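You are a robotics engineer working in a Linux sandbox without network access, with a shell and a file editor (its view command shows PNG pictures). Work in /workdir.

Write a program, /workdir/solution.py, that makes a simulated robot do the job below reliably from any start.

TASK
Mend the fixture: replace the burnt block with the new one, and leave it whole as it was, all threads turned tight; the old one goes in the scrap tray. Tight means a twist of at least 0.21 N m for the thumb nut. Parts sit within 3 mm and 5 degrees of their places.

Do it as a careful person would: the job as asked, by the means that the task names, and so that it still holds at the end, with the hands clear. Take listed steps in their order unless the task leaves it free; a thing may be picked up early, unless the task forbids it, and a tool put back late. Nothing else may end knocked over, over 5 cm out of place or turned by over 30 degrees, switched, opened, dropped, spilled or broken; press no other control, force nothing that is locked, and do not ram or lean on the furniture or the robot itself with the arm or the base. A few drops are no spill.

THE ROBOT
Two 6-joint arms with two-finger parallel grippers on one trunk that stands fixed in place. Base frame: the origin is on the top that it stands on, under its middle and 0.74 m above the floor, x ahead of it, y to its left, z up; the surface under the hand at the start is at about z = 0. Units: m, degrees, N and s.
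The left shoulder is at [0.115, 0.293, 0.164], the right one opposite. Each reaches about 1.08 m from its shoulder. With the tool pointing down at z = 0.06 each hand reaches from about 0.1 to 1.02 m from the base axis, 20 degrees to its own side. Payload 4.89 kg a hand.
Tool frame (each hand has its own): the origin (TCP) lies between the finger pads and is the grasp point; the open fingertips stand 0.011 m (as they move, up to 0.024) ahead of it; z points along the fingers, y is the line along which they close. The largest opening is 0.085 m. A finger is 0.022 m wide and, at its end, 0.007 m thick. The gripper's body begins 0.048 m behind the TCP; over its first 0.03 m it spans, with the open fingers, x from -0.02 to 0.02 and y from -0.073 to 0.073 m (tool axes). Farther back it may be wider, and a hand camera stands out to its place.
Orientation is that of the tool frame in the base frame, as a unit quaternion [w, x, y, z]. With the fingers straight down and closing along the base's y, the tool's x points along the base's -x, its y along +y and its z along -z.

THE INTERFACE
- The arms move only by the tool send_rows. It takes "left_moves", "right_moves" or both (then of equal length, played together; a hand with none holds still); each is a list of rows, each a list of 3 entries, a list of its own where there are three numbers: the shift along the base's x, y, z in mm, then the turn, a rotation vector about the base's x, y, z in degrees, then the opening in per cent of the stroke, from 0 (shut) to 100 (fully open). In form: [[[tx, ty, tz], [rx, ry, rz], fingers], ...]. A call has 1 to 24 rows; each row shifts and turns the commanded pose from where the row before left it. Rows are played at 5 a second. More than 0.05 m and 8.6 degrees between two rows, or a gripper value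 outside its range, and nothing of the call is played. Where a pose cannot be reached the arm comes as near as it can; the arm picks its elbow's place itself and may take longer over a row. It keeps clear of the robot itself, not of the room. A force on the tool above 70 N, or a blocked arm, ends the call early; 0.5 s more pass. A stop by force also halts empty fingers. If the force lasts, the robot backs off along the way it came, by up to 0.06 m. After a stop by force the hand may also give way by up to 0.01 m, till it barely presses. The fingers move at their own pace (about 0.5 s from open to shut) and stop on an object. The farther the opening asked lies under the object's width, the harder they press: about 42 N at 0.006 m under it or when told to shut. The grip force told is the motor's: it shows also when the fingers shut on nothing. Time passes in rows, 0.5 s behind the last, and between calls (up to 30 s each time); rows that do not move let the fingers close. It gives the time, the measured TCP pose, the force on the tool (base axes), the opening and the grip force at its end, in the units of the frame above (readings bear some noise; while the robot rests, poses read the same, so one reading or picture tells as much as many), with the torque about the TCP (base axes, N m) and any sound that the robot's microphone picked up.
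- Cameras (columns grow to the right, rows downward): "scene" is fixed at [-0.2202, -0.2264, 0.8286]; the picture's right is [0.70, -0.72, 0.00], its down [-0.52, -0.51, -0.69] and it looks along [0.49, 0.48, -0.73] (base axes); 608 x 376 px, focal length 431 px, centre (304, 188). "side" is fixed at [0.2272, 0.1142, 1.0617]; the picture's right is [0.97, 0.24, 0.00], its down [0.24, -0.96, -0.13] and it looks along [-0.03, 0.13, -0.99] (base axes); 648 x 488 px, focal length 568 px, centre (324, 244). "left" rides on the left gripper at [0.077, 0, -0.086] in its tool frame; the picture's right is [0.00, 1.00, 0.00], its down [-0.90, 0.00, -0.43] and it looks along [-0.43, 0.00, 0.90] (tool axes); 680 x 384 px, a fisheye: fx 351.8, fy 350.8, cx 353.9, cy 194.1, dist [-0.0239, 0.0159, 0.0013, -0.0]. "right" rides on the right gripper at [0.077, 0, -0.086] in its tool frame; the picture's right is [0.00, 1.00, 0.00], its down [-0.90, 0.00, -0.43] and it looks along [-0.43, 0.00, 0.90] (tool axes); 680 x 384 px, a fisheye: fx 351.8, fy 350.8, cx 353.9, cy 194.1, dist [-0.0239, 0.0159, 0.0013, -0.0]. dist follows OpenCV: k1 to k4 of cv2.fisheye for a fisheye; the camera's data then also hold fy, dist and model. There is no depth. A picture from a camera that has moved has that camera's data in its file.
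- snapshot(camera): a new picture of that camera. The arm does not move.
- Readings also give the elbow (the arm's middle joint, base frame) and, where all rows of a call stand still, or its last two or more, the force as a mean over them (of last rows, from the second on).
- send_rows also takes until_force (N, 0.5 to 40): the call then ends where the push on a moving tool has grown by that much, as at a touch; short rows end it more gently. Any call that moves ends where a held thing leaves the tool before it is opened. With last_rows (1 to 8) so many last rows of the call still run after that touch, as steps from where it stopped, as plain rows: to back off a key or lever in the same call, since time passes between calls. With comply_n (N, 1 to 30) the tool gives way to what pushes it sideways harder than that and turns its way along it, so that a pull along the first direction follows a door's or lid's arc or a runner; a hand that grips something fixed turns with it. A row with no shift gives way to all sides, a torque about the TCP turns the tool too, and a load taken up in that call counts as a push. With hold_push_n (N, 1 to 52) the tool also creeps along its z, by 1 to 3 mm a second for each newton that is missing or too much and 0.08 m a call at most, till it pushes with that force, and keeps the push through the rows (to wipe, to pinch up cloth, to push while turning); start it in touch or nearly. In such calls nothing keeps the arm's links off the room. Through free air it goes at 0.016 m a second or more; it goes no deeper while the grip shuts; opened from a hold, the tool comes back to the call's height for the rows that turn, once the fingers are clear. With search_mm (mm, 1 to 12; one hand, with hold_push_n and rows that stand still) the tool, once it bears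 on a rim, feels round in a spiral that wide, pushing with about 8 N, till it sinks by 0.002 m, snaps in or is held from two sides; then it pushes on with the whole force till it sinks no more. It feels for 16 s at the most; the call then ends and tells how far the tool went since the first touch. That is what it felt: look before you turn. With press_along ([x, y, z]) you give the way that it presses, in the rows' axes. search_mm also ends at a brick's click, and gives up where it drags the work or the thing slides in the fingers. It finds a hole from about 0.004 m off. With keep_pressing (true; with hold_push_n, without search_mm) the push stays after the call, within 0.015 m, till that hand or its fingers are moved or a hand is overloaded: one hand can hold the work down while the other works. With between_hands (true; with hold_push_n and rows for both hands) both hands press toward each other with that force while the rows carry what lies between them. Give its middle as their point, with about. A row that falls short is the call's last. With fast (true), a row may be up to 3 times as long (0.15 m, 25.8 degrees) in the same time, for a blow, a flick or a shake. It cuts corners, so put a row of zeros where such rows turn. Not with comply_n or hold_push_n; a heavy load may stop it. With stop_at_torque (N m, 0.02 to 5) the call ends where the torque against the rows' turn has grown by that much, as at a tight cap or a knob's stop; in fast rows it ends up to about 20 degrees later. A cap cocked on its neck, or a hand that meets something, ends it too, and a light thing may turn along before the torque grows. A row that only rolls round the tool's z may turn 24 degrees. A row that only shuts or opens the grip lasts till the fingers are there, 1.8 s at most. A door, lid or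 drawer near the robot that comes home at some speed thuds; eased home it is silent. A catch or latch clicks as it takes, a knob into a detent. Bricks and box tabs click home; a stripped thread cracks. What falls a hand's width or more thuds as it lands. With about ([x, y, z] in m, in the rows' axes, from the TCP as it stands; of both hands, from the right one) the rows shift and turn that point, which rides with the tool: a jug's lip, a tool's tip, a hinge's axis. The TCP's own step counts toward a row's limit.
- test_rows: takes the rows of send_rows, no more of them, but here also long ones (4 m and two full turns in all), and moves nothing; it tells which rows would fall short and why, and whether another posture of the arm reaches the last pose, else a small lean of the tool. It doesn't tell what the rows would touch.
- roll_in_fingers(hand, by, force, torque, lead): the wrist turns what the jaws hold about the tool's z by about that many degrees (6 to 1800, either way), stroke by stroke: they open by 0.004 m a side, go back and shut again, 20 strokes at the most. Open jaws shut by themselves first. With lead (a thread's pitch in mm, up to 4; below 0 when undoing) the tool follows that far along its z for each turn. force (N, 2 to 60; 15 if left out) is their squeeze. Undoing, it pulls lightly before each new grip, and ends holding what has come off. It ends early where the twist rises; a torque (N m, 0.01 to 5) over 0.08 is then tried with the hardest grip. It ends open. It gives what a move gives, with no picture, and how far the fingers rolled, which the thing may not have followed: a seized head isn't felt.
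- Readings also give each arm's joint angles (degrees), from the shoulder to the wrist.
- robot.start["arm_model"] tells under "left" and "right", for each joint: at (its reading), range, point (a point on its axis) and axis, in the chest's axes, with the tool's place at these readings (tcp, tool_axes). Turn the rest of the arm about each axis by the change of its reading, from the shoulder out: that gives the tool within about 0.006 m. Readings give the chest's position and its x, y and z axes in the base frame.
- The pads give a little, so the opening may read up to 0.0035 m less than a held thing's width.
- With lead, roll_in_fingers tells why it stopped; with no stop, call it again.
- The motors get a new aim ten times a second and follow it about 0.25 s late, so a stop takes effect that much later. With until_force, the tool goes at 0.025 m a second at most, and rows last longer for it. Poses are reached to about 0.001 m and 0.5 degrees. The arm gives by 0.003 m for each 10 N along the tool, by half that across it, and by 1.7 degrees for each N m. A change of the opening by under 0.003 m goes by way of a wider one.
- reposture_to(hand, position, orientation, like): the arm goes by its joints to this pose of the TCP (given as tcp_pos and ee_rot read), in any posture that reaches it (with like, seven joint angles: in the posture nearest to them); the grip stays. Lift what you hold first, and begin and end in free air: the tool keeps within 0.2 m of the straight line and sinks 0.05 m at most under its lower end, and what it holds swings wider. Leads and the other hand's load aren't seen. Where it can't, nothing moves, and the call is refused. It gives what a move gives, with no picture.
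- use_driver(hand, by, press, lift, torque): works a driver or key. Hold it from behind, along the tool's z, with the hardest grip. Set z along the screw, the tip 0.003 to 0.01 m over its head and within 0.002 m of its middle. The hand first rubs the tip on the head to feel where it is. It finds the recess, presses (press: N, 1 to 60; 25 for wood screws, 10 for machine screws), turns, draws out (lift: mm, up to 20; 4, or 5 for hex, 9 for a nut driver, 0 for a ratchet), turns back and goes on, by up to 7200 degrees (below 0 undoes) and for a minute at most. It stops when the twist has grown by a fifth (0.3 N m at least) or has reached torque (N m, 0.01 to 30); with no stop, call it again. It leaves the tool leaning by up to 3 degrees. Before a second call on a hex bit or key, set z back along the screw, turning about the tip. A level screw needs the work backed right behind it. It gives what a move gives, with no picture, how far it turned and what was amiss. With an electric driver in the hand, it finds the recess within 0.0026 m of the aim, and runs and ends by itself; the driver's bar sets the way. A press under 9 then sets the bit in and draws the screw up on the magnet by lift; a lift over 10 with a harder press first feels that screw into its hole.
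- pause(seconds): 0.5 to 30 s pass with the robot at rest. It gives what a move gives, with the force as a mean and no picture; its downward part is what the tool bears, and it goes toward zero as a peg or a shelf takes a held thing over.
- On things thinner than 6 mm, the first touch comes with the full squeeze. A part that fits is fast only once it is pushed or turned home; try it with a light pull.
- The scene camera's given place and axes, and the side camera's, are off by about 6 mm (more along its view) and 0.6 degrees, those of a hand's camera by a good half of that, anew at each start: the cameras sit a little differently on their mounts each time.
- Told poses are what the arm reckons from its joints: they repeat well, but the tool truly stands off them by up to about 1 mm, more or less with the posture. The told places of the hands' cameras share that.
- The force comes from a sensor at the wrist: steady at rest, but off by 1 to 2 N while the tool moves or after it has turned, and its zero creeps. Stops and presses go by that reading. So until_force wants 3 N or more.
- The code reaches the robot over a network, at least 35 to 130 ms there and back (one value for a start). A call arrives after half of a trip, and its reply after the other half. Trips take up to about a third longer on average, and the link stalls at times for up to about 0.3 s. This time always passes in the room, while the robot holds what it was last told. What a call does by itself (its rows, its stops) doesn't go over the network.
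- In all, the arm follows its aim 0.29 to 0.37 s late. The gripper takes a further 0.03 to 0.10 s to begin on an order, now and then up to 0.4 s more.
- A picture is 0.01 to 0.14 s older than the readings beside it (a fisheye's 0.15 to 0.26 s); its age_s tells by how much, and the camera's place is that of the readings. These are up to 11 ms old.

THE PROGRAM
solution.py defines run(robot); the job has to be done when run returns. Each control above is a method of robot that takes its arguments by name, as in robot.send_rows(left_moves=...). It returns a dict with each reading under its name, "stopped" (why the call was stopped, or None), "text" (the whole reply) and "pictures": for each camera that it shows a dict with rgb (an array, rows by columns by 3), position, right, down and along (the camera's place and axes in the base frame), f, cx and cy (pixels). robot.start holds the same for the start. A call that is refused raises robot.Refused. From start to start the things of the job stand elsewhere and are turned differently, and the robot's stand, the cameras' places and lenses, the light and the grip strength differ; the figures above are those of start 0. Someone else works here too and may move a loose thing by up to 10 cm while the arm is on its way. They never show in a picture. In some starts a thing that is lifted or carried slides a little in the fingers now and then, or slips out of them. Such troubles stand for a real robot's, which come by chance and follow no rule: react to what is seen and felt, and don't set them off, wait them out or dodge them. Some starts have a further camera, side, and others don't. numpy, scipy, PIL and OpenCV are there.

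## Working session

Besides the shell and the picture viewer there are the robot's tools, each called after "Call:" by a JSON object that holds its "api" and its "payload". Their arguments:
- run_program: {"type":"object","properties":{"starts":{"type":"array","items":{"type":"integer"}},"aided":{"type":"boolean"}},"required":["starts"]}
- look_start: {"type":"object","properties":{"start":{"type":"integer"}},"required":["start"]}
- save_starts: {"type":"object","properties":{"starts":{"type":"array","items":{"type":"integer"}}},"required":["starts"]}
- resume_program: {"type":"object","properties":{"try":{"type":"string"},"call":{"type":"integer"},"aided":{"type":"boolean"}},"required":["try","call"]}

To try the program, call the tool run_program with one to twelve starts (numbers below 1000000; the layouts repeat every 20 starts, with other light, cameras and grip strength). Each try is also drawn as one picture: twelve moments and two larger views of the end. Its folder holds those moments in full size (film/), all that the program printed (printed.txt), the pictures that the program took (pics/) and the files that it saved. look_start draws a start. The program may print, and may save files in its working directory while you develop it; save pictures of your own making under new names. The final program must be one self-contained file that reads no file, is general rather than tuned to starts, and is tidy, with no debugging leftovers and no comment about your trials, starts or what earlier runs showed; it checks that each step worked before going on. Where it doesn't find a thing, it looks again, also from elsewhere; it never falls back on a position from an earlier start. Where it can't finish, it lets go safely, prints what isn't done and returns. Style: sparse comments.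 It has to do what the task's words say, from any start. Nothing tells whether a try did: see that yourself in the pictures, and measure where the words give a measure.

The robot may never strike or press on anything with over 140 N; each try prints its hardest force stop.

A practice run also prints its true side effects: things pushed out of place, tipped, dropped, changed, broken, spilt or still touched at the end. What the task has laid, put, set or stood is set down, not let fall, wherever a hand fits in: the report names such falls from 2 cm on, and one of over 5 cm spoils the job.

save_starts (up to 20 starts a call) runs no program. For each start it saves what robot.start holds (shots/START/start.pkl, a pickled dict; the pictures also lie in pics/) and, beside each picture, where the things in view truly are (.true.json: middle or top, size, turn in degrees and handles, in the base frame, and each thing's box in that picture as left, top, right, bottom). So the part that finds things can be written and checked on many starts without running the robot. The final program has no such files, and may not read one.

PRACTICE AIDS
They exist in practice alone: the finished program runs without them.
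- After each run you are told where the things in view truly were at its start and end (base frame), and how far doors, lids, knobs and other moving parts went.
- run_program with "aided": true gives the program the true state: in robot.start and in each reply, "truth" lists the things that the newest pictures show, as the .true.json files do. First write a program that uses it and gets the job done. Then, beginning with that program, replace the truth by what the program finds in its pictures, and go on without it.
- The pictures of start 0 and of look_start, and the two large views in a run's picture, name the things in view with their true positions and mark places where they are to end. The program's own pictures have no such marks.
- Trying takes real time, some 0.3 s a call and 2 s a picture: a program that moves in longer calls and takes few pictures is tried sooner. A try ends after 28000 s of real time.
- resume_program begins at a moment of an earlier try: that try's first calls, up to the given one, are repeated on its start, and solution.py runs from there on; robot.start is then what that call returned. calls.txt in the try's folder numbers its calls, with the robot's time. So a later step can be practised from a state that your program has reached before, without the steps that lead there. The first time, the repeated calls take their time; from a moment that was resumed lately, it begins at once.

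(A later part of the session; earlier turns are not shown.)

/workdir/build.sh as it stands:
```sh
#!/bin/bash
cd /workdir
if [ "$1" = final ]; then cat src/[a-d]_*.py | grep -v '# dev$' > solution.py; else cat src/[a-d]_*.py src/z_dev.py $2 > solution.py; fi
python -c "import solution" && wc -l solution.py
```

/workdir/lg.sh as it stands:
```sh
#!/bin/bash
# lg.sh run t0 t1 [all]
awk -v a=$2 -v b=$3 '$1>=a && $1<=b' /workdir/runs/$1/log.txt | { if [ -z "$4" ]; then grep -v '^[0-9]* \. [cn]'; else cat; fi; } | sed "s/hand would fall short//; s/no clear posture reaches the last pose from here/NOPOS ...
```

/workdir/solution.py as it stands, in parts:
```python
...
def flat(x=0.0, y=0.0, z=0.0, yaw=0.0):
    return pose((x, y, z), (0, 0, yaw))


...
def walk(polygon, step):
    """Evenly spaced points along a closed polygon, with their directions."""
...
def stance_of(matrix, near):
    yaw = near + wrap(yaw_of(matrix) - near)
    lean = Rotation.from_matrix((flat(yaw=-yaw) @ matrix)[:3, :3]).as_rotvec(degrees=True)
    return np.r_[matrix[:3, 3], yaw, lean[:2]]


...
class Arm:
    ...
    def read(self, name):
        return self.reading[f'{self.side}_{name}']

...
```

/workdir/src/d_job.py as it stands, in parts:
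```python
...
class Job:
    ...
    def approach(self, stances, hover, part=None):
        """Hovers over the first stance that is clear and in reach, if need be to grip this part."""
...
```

Call:
{"api": "run_program", "payload": {"starts": [200,201,202,203,204,205,206,207,208,209,215,219]}}

```text
start 200: the program ran to its end; ended at 961 s after 633 calls; force stops 0; side effects: none; picture: runs/023_start200/film.png
truly, at the start (base frame, m): new block middle [0.131, 0.152, 0.012], turned -180.0 degrees; guide plate middle [0.24, 0.1, 0.045], turned -90.0 degrees; nest frame middle [0.24, 0.1, 0.055], turned -90.0 degrees; thumb nut middle [0.24, 0.158, 0.068], turned -90.0 degrees; thumb nut middle [0.24, 0.042, 0.068], turned -90.0 degrees; burnt block middle [0.24, 0.1, 0.034], turned -90.0 degrees; head scrap top [0.146, -0.023, 0.004], turned 5.0 degrees; fixture leaflet middle [0.523, 0.104, 0.133], turned -108.0 degrees; scrap tray middle [0.146, -0.023, 0.013], turned 5.0 degrees
truly, at the end (base frame, m): new block middle [0.24, 0.1, 0.034], turned -90.0 degrees; guide plate middle [0.24, 0.101, 0.045], turned -90.0 degrees; nest frame middle [0.24, 0.1, 0.055], turned -90.0 degrees; thumb nut middle [0.24, 0.158, 0.068], turned -148.0 degrees; thumb nut middle [0.24, 0.042, 0.068], turned -123.0 degrees; burnt block middle [0.145, -0.021, 0.016], turned -130.0 degrees; head scrap top [0.146, -0.023, 0.004], turned 5.0 degrees
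The first thumb nut bears a twist of 0.37 N m.
The second thumb nut bears a twist of 0.38 N m.
The fixture is mended and the burnt block lies in the scrap tray.

start 201: the program ran to its end; ended at 1062 s after 736 calls; force stops 0; side effects: none; picture: runs/023_start201/film.png
truly, at the start (base frame, m): new block middle [0.311, -0.014, 0.012], turned 54.0 degrees; guide plate middle [0.29, 0.15, 0.045], turned -90.0 degrees; nest frame middle [0.29, 0.15, 0.055], turned -90.0 degrees; thumb nut middle [0.29, 0.208, 0.068], turned -90.0 degrees; thumb nut middle [0.29, 0.092, 0.068], turned -90.0 degrees; burnt block middle [0.29, 0.15, 0.034], turned -90.0 degrees; head scrap top [0.217, -0.173, 0.004], turned 166.0 degrees; fixture leaflet middle [0.53, 0.053, 0.133], turned -104.0 degrees
truly, at the end (base frame, m): new block middle [0.29, 0.15, 0.034], turned -91.0 degrees; guide plate middle [0.29, 0.15, 0.045], turned -90.0 degrees; nest frame middle [0.29, 0.149, 0.055], turned -90.0 degrees; thumb nut middle [0.29, 0.208, 0.068], turned -154.0 degrees; thumb nut middle [0.29, 0.092, 0.068], turned 120.0 degrees; burnt block middle [0.212, -0.187, 0.016], turned -156.0 degrees; head scrap top [0.211, -0.189, 0.004], turned 159.0 degrees
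Setback with the second thumb nut: stopped in row 10 (right hand): the held thing left the tool; the commanded pose is now the measured one
Setback with the second thumb nut: the second thumb nut slipped out of the fingers
The first thumb nut bears a twist of 0.29 N m.
The second thumb nut bears a twist of 0.30 N m.
The fixture is mended and the burnt block lies in the scrap tray.

start 202: the program ran to its end; ended at 918 s after 621 calls; force stops 0; side effects: none; picture: runs/023_start202/film.png
truly, at the start (base frame, m): new block middle [0.485, 0.116, 0.012], turned -101.0 degrees; guide plate middle [0.34, 0.15, 0.045], turned -90.0 degrees; nest frame middle [0.34, 0.15, 0.055], turned -90.0 degrees; thumb nut middle [0.34, 0.208, 0.068], turned -90.0 degrees; thumb nut middle [0.34, 0.092, 0.068], turned -90.0 degrees; burnt block middle [0.34, 0.15, 0.034], turned -90.0 degrees; head scrap top [0.247, -0.082, 0.004], turned 123.0 degrees; fixture leaflet middle [0.671, 0.1, 0.133], turned -87.0 degrees; scrap tray middle [0.247, -0.082, 0.013], turned 123.0 degrees
truly, at the end (base frame, m): new block middle [0.34, 0.15, 0.034], turned -90.0 degrees; guide plate middle [0.341, 0.15, 0.045], turned -90.0 degrees; nest frame middle [0.341, 0.149, 0.055], turned -90.0 degrees; thumb nut middle [0.34, 0.208, 0.068], turned -106.0 degrees; thumb nut middle [0.34, 0.092, 0.068], turned -108.0 degrees; burnt block middle [0.249, -0.084, 0.016], turned -148.0 degrees; head scrap top [0.247, -0.082, 0.004], turned 123.0 degrees
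The first thumb nut bears a twist of 0.33 N m.
The second thumb nut bears a twist of 0.30 N m.
The fixture is mended and the burnt block lies in the scrap tray.

start 203: the program ran to its end; ended at 941 s after 659 calls; force stops 0; side effects: none; picture: runs/023_start203/film.png
truly, at the start (base frame, m): new block middle [0.233, 0.159, 0.012], turned 74.0 degrees; guide plate middle [0.29, 0.0, 0.045], turned -90.0 degrees; nest frame middle [0.29, 0.0, 0.055], turned -90.0 degrees; thumb nut middle [0.29, 0.058, 0.068], turned -90.0 degrees; thumb nut middle [0.29, -0.058, 0.068], turned -90.0 degrees; burnt block middle [0.29, 0.0, 0.034], turned -90.0 degrees; head scrap top [0.28, -0.191, 0.004], turned 50.0 degrees; fixture leaflet middle [0.55, 0.037, 0.133], turned -106.0 degrees; scrap tray middle [0.28, -0.191, 0.013], turned 50.0 degrees
truly, at the end (base frame, m): new block middle [0.29, 0.0, 0.034], turned -90.0 degrees; guide plate middle [0.289, 0.0, 0.045], turned -90.0 degrees; nest frame middle [0.29, 0.001, 0.055], turned -90.0 degrees; thumb nut middle [0.29, 0.058, 0.068], turned -106.0 degrees; thumb nut middle [0.29, -0.058, 0.068], turned -62.0 degrees; burnt block middle [0.279, -0.19, 0.016], turned -175.0 degrees; head scrap top [0.28, -0.191, 0.004], turned 50.0 degrees
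The first thumb nut bears a twist of 0.34 N m.
The second thumb nut bears a twist of 0.40 N m.
The fixture is mended and the burnt block lies in the scrap tray.

start 204: the program ran to its end; ended at 929 s after 661 calls; force stops 0; side effects: none; picture: runs/023_start204/film.png
truly, at the start (base frame, m): new block middle [0.409, -0.123, 0.012], turned 118.0 degrees; guide plate middle [0.34, 0.1, 0.045], turned -90.0 degrees; nest frame middle [0.34, 0.1, 0.055], turned -90.0 degrees; thumb nut middle [0.34, 0.158, 0.068], turned -90.0 degrees; thumb nut middle [0.34, 0.042, 0.068], turned -90.0 degrees; burnt block middle [0.34, 0.1, 0.034], turned -90.0 degrees; head scrap top [0.134, -0.072, 0.004], turned 139.0 degrees; fixture leaflet middle [0.573, 0.201, 0.133], turned -85.0 degrees
truly, at the end (base frame, m): new block middle [0.34, 0.1, 0.034], turned -90.0 degrees; guide plate middle [0.34, 0.1, 0.045], turned -90.0 degrees; nest frame middle [0.341, 0.1, 0.055], turned -90.0 degrees; thumb nut middle [0.34, 0.158, 0.068], turned -105.0 degrees; thumb nut middle [0.34, 0.042, 0.068], turned -62.0 degrees; burnt block middle [0.134, -0.072, 0.016], turned -131.0 degrees; head scrap top [0.134, -0.072, 0.004], turned 139.0 degrees
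The first thumb nut bears a twist of 0.36 N m.
Setback with the second thumb nut: the fingers did not close on the second thumb nut
The second thumb nut bears a twist of 0.35 N m.
The fixture is mended and the burnt block lies in the scrap tray.

start 205: the program ran to its end; ended at 984 s after 669 calls; force stops 0; side effects: none; picture: runs/023_start205/film.png
truly, at the start (base frame, m): new block middle [0.368, -0.073, 0.012], turned 11.0 degrees; guide plate middle [0.29, 0.05, 0.045], turned -90.0 degrees; nest frame middle [0.29, 0.05, 0.055], turned -90.0 degrees; thumb nut middle [0.29, 0.108, 0.068], turned -90.0 degrees; thumb nut middle [0.29, -0.008, 0.068], turned -90.0 degrees; burnt block middle [0.29, 0.05, 0.034], turned -90.0 degrees; head scrap top [0.236, -0.145, 0.004], turned 72.0 degrees; fixture leaflet middle [0.529, -0.018, 0.133], turned -95.0 degrees
truly, at the end (base frame, m): new block middle [0.29, 0.05, 0.034], turned -90.0 degrees; guide plate middle [0.289, 0.049, 0.045], turned -90.0 degrees; nest frame middle [0.291, 0.051, 0.055], turned -90.0 degrees; thumb nut middle [0.29, 0.108, 0.068], turned -107.0 degrees; thumb nut middle [0.29, -0.008, 0.068], turned -59.0 degrees; burnt block middle [0.236, -0.145, 0.016], turned -153.0 degrees; head scrap top [0.236, -0.145, 0.004], turned 72.0 degrees
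The first thumb nut bears a twist of 0.28 N m.
The second thumb nut bears a twist of 0.32 N m.
The fixture is mended and the burnt block lies in the scrap tray.

start 206: the program ran to its end; ended at 1040 s after 781 calls; force stops 0; side effects: none; picture: runs/023_start206/film.png
truly, at the start (base frame, m): new block middle [0.387, -0.142, 0.012], turned 20.0 degrees; guide plate middle [0.29, 0.05, 0.045], turned -90.0 degrees; nest frame middle [0.29, 0.05, 0.055], turned -90.0 degrees; thumb nut middle [0.29, 0.108, 0.068], turned -90.0 degrees; thumb nut middle [0.29, -0.008, 0.068], turned -90.0 degrees; burnt block middle [0.29, 0.05, 0.034], turned -90.0 degrees; head scrap top [0.18, -0.16, 0.004], turned -79.0 degrees; fixture leaflet middle [0.563, 0.123, 0.133], turned -105.0 degrees
truly, at the end (base frame, m): new block middle [0.29, 0.05, 0.034], turned -90.0 degrees; guide plate middle [0.29, 0.051, 0.045], turned -90.0 degrees; nest frame middle [0.29, 0.051, 0.055], turned -90.0 degrees; thumb nut middle [0.29, 0.108, 0.068], turned -102.0 degrees; thumb nut middle [0.29, -0.008, 0.068], turned -59.0 degrees; burnt block middle [0.181, -0.159, 0.016], turned -124.0 degrees; head scrap top [0.18, -0.16, 0.004], turned -79.0 degrees
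The first thumb nut bears a twist of 0.29 N m.
The second thumb nut bears a twist of 0.29 N m.
The fixture is mended and the burnt block lies in the scrap tray.

start 207: the program ran to its end; ended at 1032 s after 701 calls; force stops 0; side effects: none; picture: runs/023_start207/film.png
truly, at the start (base frame, m): new block middle [0.185, -0.046, 0.012], turned -37.0 degrees; guide plate middle [0.29, 0.0, 0.045], turned -90.0 degrees; nest frame middle [0.29, 0.0, 0.055], turned -90.0 degrees; thumb nut middle [0.29, 0.058, 0.068], turned -90.0 degrees; thumb nut middle [0.29, -0.058, 0.068], turned -90.0 degrees; burnt block middle [0.29, 0.0, 0.034], turned -90.0 degrees; head scrap top [0.202, -0.291, 0.004], turned 74.0 degrees; fixture leaflet middle [0.499, 0.04, 0.133], turned -98.0 degrees
truly, at the end (base frame, m): new block middle [0.29, 0.0, 0.034], turned -90.0 degrees; guide plate middle [0.29, 0.001, 0.045], turned -90.0 degrees; nest frame middle [0.29, -0.001, 0.055], turned -90.0 degrees; thumb nut middle [0.29, 0.058, 0.068], turned -105.0 degrees; thumb nut middle [0.29, -0.058, 0.068], turned -61.0 degrees; burnt block middle [0.201, -0.291, 0.016], turned -61.0 degrees; head scrap top [0.202, -0.291, 0.004], turned 74.0 degrees
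Setback with the burnt block: the scrap tray is out of reach of this hand
The first thumb nut bears a twist of 0.29 N m.
Setback with the second thumb nut: the fingers did not close on the second thumb nut
The second thumb nut bears a twist of 0.31 N m.
The fixture is mended and the burnt block lies in the scrap tray.

start 208: the program ran to its end; ended at 944 s after 630 calls; force stops 0; side effects: none; picture: runs/023_start208/film.png
truly, at the start (base frame, m): new block middle [0.393, 0.171, 0.012], turned 177.0 degrees; guide plate middle [0.29, 0.1, 0.045], turned -90.0 degrees; nest frame middle [0.29, 0.1, 0.055], turned -90.0 degrees; thumb nut middle [0.29, 0.158, 0.068], turned -90.0 degrees; thumb nut middle [0.29, 0.042, 0.068], turned -90.0 degrees; burnt block middle [0.29, 0.1, 0.034], turned -90.0 degrees; head scrap top [0.211, -0.073, 0.004], turned 132.0 degrees; fixture leaflet middle [0.552, 0.185, 0.133], turned -89.0 degrees; scrap tray middle [0.211, -0.073, 0.013], turned 132.0 degrees
truly, at the end (base frame, m): new block middle [0.29, 0.1, 0.034], turned -90.0 degrees; guide plate middle [0.29, 0.1, 0.045], turned -90.0 degrees; nest frame middle [0.29, 0.1, 0.055], turned -90.0 degrees; thumb nut middle [0.29, 0.158, 0.068], turned -108.0 degrees; thumb nut middle [0.29, 0.042, 0.068], turned -109.0 degrees; burnt block middle [0.21, -0.074, 0.016], turned -138.0 degrees; head scrap top [0.211, -0.073, 0.004], turned 132.0 degrees
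The first thumb nut bears a twist of 0.35 N m.
The second thumb nut bears a twist of 0.31 N m.
The fixture is mended and the burnt block lies in the scrap tray.

start 209: the program ran to its end; ended at 935 s after 634 calls; force stops 0; side effects: none; picture: runs/023_start209/film.png
truly, at the start (base frame, m): new block middle [0.394, -0.001, 0.012], turned -36.0 degrees; guide plate middle [0.29, 0.15, 0.045], turned -90.0 degrees; nest frame middle [0.29, 0.15, 0.055], turned -90.0 degrees; thumb nut middle [0.29, 0.208, 0.068], turned -90.0 degrees; thumb nut middle [0.29, 0.092, 0.068], turned -90.0 degrees; burnt block middle [0.29, 0.15, 0.034], turned -90.0 degrees; head scrap top [0.176, -0.129, 0.004], turned -5.0 degrees; fixture leaflet middle [0.579, 0.038, 0.133], turned -102.0 degrees
truly, at the end (base frame, m): new block middle [0.29, 0.15, 0.034], turned -90.0 degrees; guide plate middle [0.291, 0.15, 0.045], turned -90.0 degrees; nest frame middle [0.291, 0.15, 0.055], turned -90.0 degrees; thumb nut middle [0.29, 0.208, 0.068], turned -149.0 degrees; thumb nut middle [0.29, 0.092, 0.068], turned -108.0 degrees; burnt block middle [0.176, -0.125, 0.016], turned -139.0 degrees; head scrap top [0.176, -0.129, 0.004], turned -5.0 degrees
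The first thumb nut bears a twist of 0.37 N m.
The second thumb nut bears a twist of 0.31 N m.
The fixture is mended and the burnt block lies in the scrap tray.

start 215: the program ran to its end; ended at 983 s after 660 calls; force stops 0; side effects: none; picture: runs/023_start215/film.png
truly, at the start (base frame, m): new block middle [0.164, -0.141, 0.012], turned 74.0 degrees; guide plate middle [0.24, 0.0, 0.045], turned -90.0 degrees; nest frame middle [0.24, 0.0, 0.055], turned -90.0 degrees; thumb nut middle [0.24, 0.058, 0.068], turned -90.0 degrees; thumb nut middle [0.24, -0.058, 0.068], turned -90.0 degrees; burnt block middle [0.24, 0.0, 0.034], turned -90.0 degrees; head scrap top [0.168, -0.277, 0.004], turned -116.0 degrees; fixture leaflet middle [0.49, -0.075, 0.133], turned -101.0 degrees; scrap tray middle [0.168, -0.277, 0.013], turned -116.0 degrees
truly, at the end (base frame, m): new block middle [0.24, 0.0, 0.034], turned -90.0 degrees; guide plate middle [0.24, 0.0, 0.045], turned -90.0 degrees; nest frame middle [0.24, 0.0, 0.055], turned -90.0 degrees; thumb nut middle [0.24, 0.058, 0.068], turned -107.0 degrees; thumb nut middle [0.24, -0.058, 0.068], turned -63.0 degrees; burnt block middle [0.172, -0.279, 0.016], turned -71.0 degrees; head scrap top [0.168, -0.277, 0.004], turned -116.0 degrees
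Setback with the burnt block: the scrap tray is out of reach of this hand
The first thumb nut bears a twist of 0.36 N m.
The second thumb nut bears a twist of 0.34 N m.
The fixture is mended and the burnt block lies in the scrap tray.

start 219: the program ran to its end; ended at 901 s after 620 calls; force stops 0; side effects: none; picture: runs/023_start219/film.png
truly, at the start (base frame, m): new block middle [0.153, 0.076, 0.012], turned -64.0 degrees; guide plate middle [0.34, 0.2, 0.045], turned -90.0 degrees; nest frame middle [0.34, 0.2, 0.055], turned -90.0 degrees; thumb nut middle [0.34, 0.258, 0.068], turned -90.0 degrees; thumb nut middle [0.34, 0.142, 0.068], turned -90.0 degrees; burnt block middle [0.34, 0.2, 0.034], turned -90.0 degrees; head scrap top [0.31, -0.146, 0.004], turned -87.0 degrees; fixture leaflet middle [0.579, 0.223, 0.133], turned -89.0 degrees; scrap tray middle [0.31, -0.146, 0.013], turned -87.0 degrees
truly, at the end (base frame, m): new block middle [0.34, 0.2, 0.034], turned -91.0 degrees; guide plate middle [0.34, 0.2, 0.045], turned -90.0 degrees; nest frame middle [0.34, 0.2, 0.055], turned -90.0 degrees; thumb nut middle [0.34, 0.258, 0.068], turned -152.0 degrees; thumb nut middle [0.34, 0.142, 0.068], turned -106.0 degrees; burnt block middle [0.31, -0.143, 0.016], turned -132.0 degrees; head scrap top [0.31, -0.145, 0.004], turned -87.0 degrees
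The first thumb nut bears a twist of 0.39 N m.
The second thumb nut bears a twist of 0.37 N m.
The fixture is mended and the burnt block lies in the scrap tray.
```

```bash
cd /workdir; grep -H EXTRA runs/023*/log.txt | grep -v "first touch" | cut -c1-200; grep -v "\. c" runs/023_start201/log.txt | grep -E "STEP|hold [a-z]|set_down|all round|locate|change" | cut -c1-110 | sed -n 9,32p; for r in 206 200; do grep -E "run down|tighten [0-9]|borne" runs/023_start$r/log.txt | awk '{ if ($2=="tighten") printf "%s ", $4; else if ($2=="borne") print " => " $3; else if ($2=="run") printf "[%s %s] ", $4, substr($5,1,1); }'; done
```

```text
183 locate first thumb nut [389.6 203.5 0.0 y58.2 t0.0]
183 STEP lay the second thumb nut aside
185 locate second thumb nut [289.4 91.5 60.0 y89.9 t0.0]
196 hold second thumb nut [0.3 0.0 -27.2 y0.0 t0.2] [67. 0. 0.] 27.70
287 all round second thumb nut 4 None
305 locate second thumb nut None
325 all round second thumb nut 4 [357.0 -169.5 13.6 y27.5 t90.7]
342 hold second thumb nut [-5.4 0.0 -33.6 y1.5 t60.7] [ 4. 31. 27.] 23.00
366 all round second thumb nut 4 [349.7 -155.7 14.5 y85.8 t93.1]
382 hold second thumb nut [-11.3 0.0 -17.6 y75.1 t93.1] [11. 0. 0.] 28.10
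391 set_down second thumb nut True -1.20 [ 22. 0. -25.]
408 all round second thumb nut 4 [237.2 -70.5 -0.4 y124.0 t0.8]
408 STEP lay the nest frame aside
417 locate nest frame [289.5 149.5 50.0 y89.9 t0.0]
423 hold nest frame [0.5 -0.0 -22.8 y0.0 t0.1] [90. 0. 0.] 49.90
432 set_down nest frame True -0.20 [90. 0. 0.]
436 locate nest frame [179.7 79.5 0.0 y89.8 t0.0]
436 STEP lay the first thumb nut aside
436 STEP lay the second thumb nut aside
436 STEP lay the guide plate aside
439 locate guide plate [289.5 149.5 40.0 y89.9 t0.0]
444 hold guide plate [0.1 -0.0 -22.6 y0.0 t0.1] [90. 0. 0.] 49.90
454 set_down guide plate True 0.20 [90. 0. 0.]
457 locate guide plate [364.6 329.6 -0.0 y89.8 t0.0]
[135 F] [270 F] [270 F] [270 F] [270 F] [270 F] [270 F] [175 F] [90 T] 0.05 0.04 0.08 0.09 0.06 0.06 0.10 0.10 0.11 0.12 0.12 0.12  => 0.05
0.02 0.06 0.04 0.04 0.07 0.09 0.09 0.08 0.10 0.10 0.11 0.11  => 0.05
0.06 0.06 0.04 0.06 0.05 0.08 0.09 0.10 0.11 0.11 0.12 0.12  => 0.05
0.06 0.12 0.09 0.13 0.15 0.20 0.25 0.35  => 0.29
[135 F] [270 F] [270 F] [270 F] [270 F] [270 F] [270 F] [203 F] [67 F] [90 F] [56 T] 0.08 0.05 0.13 0.19 0.22 0.34 0.37  => 0.29
[135 F] [315 F] [315 F] [315 F] [315 F] [315 F] [249 F] [66 F] [90 F] [64 T] 0.07 0.14 0.20 0.22 0.35  => 0.37
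[135 F] [270 F] [270 F] [270 F] [270 F] [270 F] [270 F] [205 F] [66 F] [90 F] [85 T] 0.12 0.17 0.23 0.28 0.34  => 0.38
```

```bash
cd /workdir && grep "try scrap tray\|locate scrap\|survey scrap" runs/023_start201/log.txt | awk '$NF>0.85 || $2!="try"' | cut -c1-120 | head -12; ./lg.sh 023_start201 260 272 all 130 | grep "\. c"; ./lg.sh 023_start201 336 350 all 130 | grep "\. c";  ./lg.sh 023_start201 384 397 all 130 | grep "\. c"; grep "\. view" runs/023_start201/log.txt | awk '$1>300 && $1<410' | tr '\n' ' '
```

```text
14 survey scrap tray [217.7 -174.4 0.0 y-13.9 t0.0] 0.99
325 try scrap tray [204.8 -187.5 0.0 y158.8 t0.0] [207.8 -188.8 -0.1 y158.7 t0.0] 0.86
325 try scrap tray [204.8 -187.5 0.0 y158.8 t0.0] [207.8 -188.8 -0.1 y158.7 t0.0] 0.86
366 try scrap tray [202.0 -190.5 0.0 y160.1 t0.0] [207.7 -188.5 -0.0 y158.7 t0.0] 0.94
366 try scrap tray [202.0 -190.5 0.0 y160.1 t0.0] [207.7 -188.5 -0.0 y158.7 t0.0] 0.94
366 try scrap tray [217.7 -174.4 0.0 y-13.9 t0.0] [216.8 -169.6 -0.0 y-21.4 t0.0] 0.91
366 try scrap tray [208.4 -187.6 0.0 y158.5 t0.0] [211.8 -186.8 -0.0 y158.4 t0.0] 0.93
366 try scrap tray [208.4 -187.6 0.0 y158.5 t0.0] [211.8 -186.8 -0.0 y158.4 t0.0] 0.93
473 try scrap tray [210.1 -189.3 0.0 y-21.5 t0.0] [209.9 -189.7 -0.1 y-21.2 t0.0] 0.91
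473 try scrap tray [210.1 -189.3 0.0 y-21.5 t0.0] [209.9 -189.7 -0.1 y-21.2 t0.0] 0.91
473 locate scrap tray [209.9 -189.7 -0.1 y-21.2 t0.0]
474 try scrap tray [209.9 -189.7 -0.1 y-21.2 t0.0] [210.9 -187.9 -0.2 y-21.2 t0.0] 1.00
262 . c163 r  [289.6 91.6 94.8] j 51.90 164.70 F [1.3, -1.2, -4.5] Tz -0.02 w 39.40 g 0.10 
264 . c164 r  [290. 91.5 95. ] j 51.90 164.70 F [3.4, -2.0, -3.9] Tz -0.04 w 27.70 g 33.80 
267 . c165 r  [289.5 92. 95.1] j 52.00 -150.50 F [1.1, -0.3, 2.8] Tz -0.02 w 27.70 g 33.60 
269 . c166 r {'uf': 4} [289.4 91.9 107.4] j 52.00 -150.20 F [-0.2, 0.1, -0.7] Tz 0.01 w 27.70 g 33.70 
272 . c168 r  [267.4 68.8 111.2] j 52.30 -99.40 F [0.0, 0.2, 0.3] Tz 0.02 w 12.10 g 0.00  10 (right hand): the held thing left the
336 . c204 r  [ 376.4 -179. 114.3] j 7.20 1.20 F [1.5, -1.5, -2.3] Tz -0.03 w 84.60 g 0.10 
338 . c205 r  [ 376.5 -178.4 62.2] j -0.90 -12.90 F [2.5, -2.6, -2.5] Tz -0.01 w 84.60 g 0.10 
339 . c206 r  [ 376.5 -178.4 62.2] j -0.90 -12.90 F [2.2, -2.7, -2.2] Tz -0.04 w 44.10 g 0.10 
341 . c207 r {'uf': 6} [ 376.8 -178.5 37.1] j -0.90 -12.90 F [0.1, -0.1, -0.2] Tz -0.02 w 44.10 g 0.00 
342 . c208 r  [ 377.7 -179.2 39.5] j -1.00 -12.90 F [3.5, -0.9, 9.6] Tz 0.03 w 23.00 g 33.40 
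344 . c209 r {'uf': 20} [ 375.9 -178.8 48.4] j -0.90 -12.80 F [0.1, -0.3, -0.1] Tz -0.03 w 0.00 g 27.10  4 (right hand): the held 
345 . c210 r  [ 375.9 -178.8 48.3] j -0.90 -12.80 F [0.2, -0.2, -0.1] Tz -0.02 w 43.70 g 0.10 
348 . c211 r {'uf': 15} [ 375.5 -178.7 87.7] j -1.00 -12.80 F [-0.3, 0.0, 0.2] Tz -0.01 w 43.70 g 0.00 
349 . c212 r  [ 375.5 -178.7 87.7] j -1.00 -12.80 F [-0.2, 0.1, -0.1] Tz 0.00 w 85.00 g 0.00 
388 . c233 r  [244.8 -68.2 62.3] j 49.60 25.50 F [-0.2, 0.9, -0.3] Tz -0.03 w 28.10 g 33.20 
391 . c234 r {'uf': 4} [244.9 -67.1 31. ] j 49.70 25.60 F [-0.2, -0.2, 0.6] Tz -0.02 w 27.70 g 33.30  14 (right hand): the force o
392 . c235 r  [244.9 -67.2 31. ] j 49.70 25.60 F [-0.1, 0.0, -0.1] Tz -0.02 w 44.10 g 0.00 
394 . c236 r  [244.6 -67.8 71.4] j 49.60 25.50 F [-0.1, 0.0, -0.6] Tz -0.01 w 44.10 g 0.10 
395 . c237 r  [244.7 -67.8 71.3] j 49.60 25.50 F [-0.1, 0.0, -0.5] Tz -0.02 w 84.60 g 0.10 
305 . view 26 308 . view 27 314 . view 28 318 . view 29 322 . view 30 325 . view 31 356 . view 32 360 . view 33 363 . view 34 366 . view 35 399 . view 36 402 . view 37 405 . view 38 408 . view 39 
```

```bash
cd /workdir && cp -r src dev/src_023 && ./build.sh final && grep -n "note(\|# dev\|truth\|open(\|pickle" solution.py; awk 'length>110 {print FILENAME": "FNR": "length}' solution.py; python -m pyflakes solution.py 2>&1 | head; python - <<'EOF'
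import ast,collections
src=open('solution.py').read(); t=ast.parse(src)
uses=collections.Counter()
for n in ast.walk(t):
    if isinstance(n,ast.Name) and isinstance(n.ctx,ast.Load): uses[n.id]+=1
    if isinstance(n,ast.Attribute) and isinstance(n.ctx,ast.Load): uses[n.attr]+=1
for n in ast.walk(t):
    if isinstance(n,(ast.FunctionDef,ast.ClassDef)) and not uses[n.name] and not n.name.startswith('__'): print('unused def',n.name)
    if isinstance(n,ast.alias) and not uses[n.asname or n.name]: print('unused import',n.name)
    if isinstance(n,ast.Attribute) and isinstance(n.ctx,ast.Store) and not uses[n.attr]: print('unused attr',n.attr)
    if isinstance(n,ast.Name) and isinstance(n.ctx,ast.Store) and not uses[n.id] and n.id!='_': print('unused name',n.id)
    if isinstance(n,ast.FunctionDef):
        st={x.id for x in ast.walk(n) if isinstance(x,ast.Name) and isinstance(x.ctx,ast.Store)}|{a.arg for a in n.args.args}
        ld={x.id for x in ast.walk(n) if isinstance(x,ast.Name) and isinstance(x.ctx,ast.Load)}
        if st-ld-{'_','self'}: print(n.name,st-ld-{'_','self'})
EOF
grep -n "#" solution.py
```

```text
1839 solution.py
solution.py: 1734: 113
python3.13: No module named pyflakes
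unused def run
20:# ---------------------------------------------------------------- geometry
164:# ---------------------------------------------------------------- vision
166:# Tests on log(R/G), log(B/G) and log(G), each relative to the mat.
521:# ---------------------------------------------------------------- arms
578:        # Rows move the commanded pose, which is never told: aim estimates it, doubt is its variance.
738:# ---------------------------------------------------------------- the bench
1011:# ---------------------------------------------------------------- the job
1013:# x, y (toward the hand's own side) and the lean that turns the camera downward.
1040:    # ---- getting about
1169:    # ---- looking
1361:    # ---- gripping and letting go
1581:    # ---- threads
1685:    # ---- the steps
```

```bash
cd /workdir && cat build.sh && grep -n "stance_of(bench.fixture @ flat(0, 0, z, turn + half), 0)" -r src && awk 'length>110{print FILENAME": "FNR": "length}' solution.py; grep -n "def read_key" -A40 src/d_job.py
```

```text
#!/bin/bash
cd /workdir
if [ "$1" = final ]; then cat src/[a-d]_*.py | grep -v '# dev$' > solution.py; else cat src/[a-d]_*.py src/z_dev.py $2 > solution.py; fi
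python -c "import solution" && wc -l solution.py
src/d_job.py:738:                self.approach([stance_of(bench.fixture @ flat(0, 0, z, turn + half), 0) for half in (0, 180)], 0)
solution.py: 1734: 113
733:    def read_key(self):
734-        """Sees at which corner of the empty pocket the block's cut corner belongs."""
735-        bench = self.bench
736-        for z, turn in ((0.11, 90), (0.11, 0), (0.13, -90), (0.15, 45)):
737-            try:
738-                self.approach([stance_of(bench.fixture @ flat(0, 0, z, turn + half), 0) for half in (0, 180)], 0)
739-            except Setback:
740-                continue
741-            redder = redder_end(self.look(), bench.fixture, POCKET_MARK)
742-            note('key', redder)  # dev
743-            if abs(redder) > 0.25:
744-                bench.new.seat = flat(z=BLOCK_Z, yaw=0 if redder > 0 else 180)
745-                return
746-        raise Unfinished("the pocket's key was not seen")
747-
748-    def insert(self, part):
749-        """Brings a part from where it lies to its seat, a nut only to the start of its thread."""
750-        arm, bench = self.arm, self.bench
751-        self.pick_up(part)
752-        if part.upset:
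753-            return self.lay_aside()
754-        seat = bench.fixture @ part.seat @ flat(z=THREAD * (part.shape is NUT))
755-        entry = RIM_Z if part.shape is BLOCK else STUD_TOP
756-        turns = {NUT: range(0, 360, 45), BLOCK: (0,)}.get(part.shape, (0, 180))
757-        seats = [seat @ flat(yaw=turn) for turn in turns]
758-        if part.shape is NUT:
759-            seats.sort(key=lambda option: abs(wrap(yaw_of(option) - arm.aim[3])))
760-        hover = entry + 0.009 - seat[2, 3]
761-        for seat, stance in ((option, wound) for option in seats
762-                             for wound in self.windings(self.stance_for(option))):
763-            if self.travel(raised(stance, hover), then=[stance]):
764-                break
765-        else:
766-            raise OutOfReach(f'the seat of the {part.name} is out of reach')
767-        for _ in range(3):
768-            self.check_hold()
769-            self.see_slide()
770-            if self.lower_into(seat, entry):
771-                self.let_go()
772-                part.place = seat
773-                return self.back_off()
```

```bash
cd /workdir && python - <<'E'
p='src/d_job.py'
s=open(p).read()
old="""            try:
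                self.approach([stance_of(bench.fixture @ flat(0, 0, z, turn + half), 0) for half in (0, 180)], 0)
"""
new="""            stances = [stance_of(bench.fixture @ flat(0, 0, z, turn + half), 0) for half in (0, 180)]
            try:
                self.approach(stances, 0)
"""
assert s.count(old)==1
open(p,'w').write(s.replace(old,new))
E
./build.sh final; awk 'length>110{print FILENAME": "FNR": "length}' solution.py; grep -n "note(\|dev\b\|truth\|open(" solution.py; python -m pyflakes solution.py 2>&1 | head
```

```text
1840 solution.py
python3.13: No module named pyflakes
```

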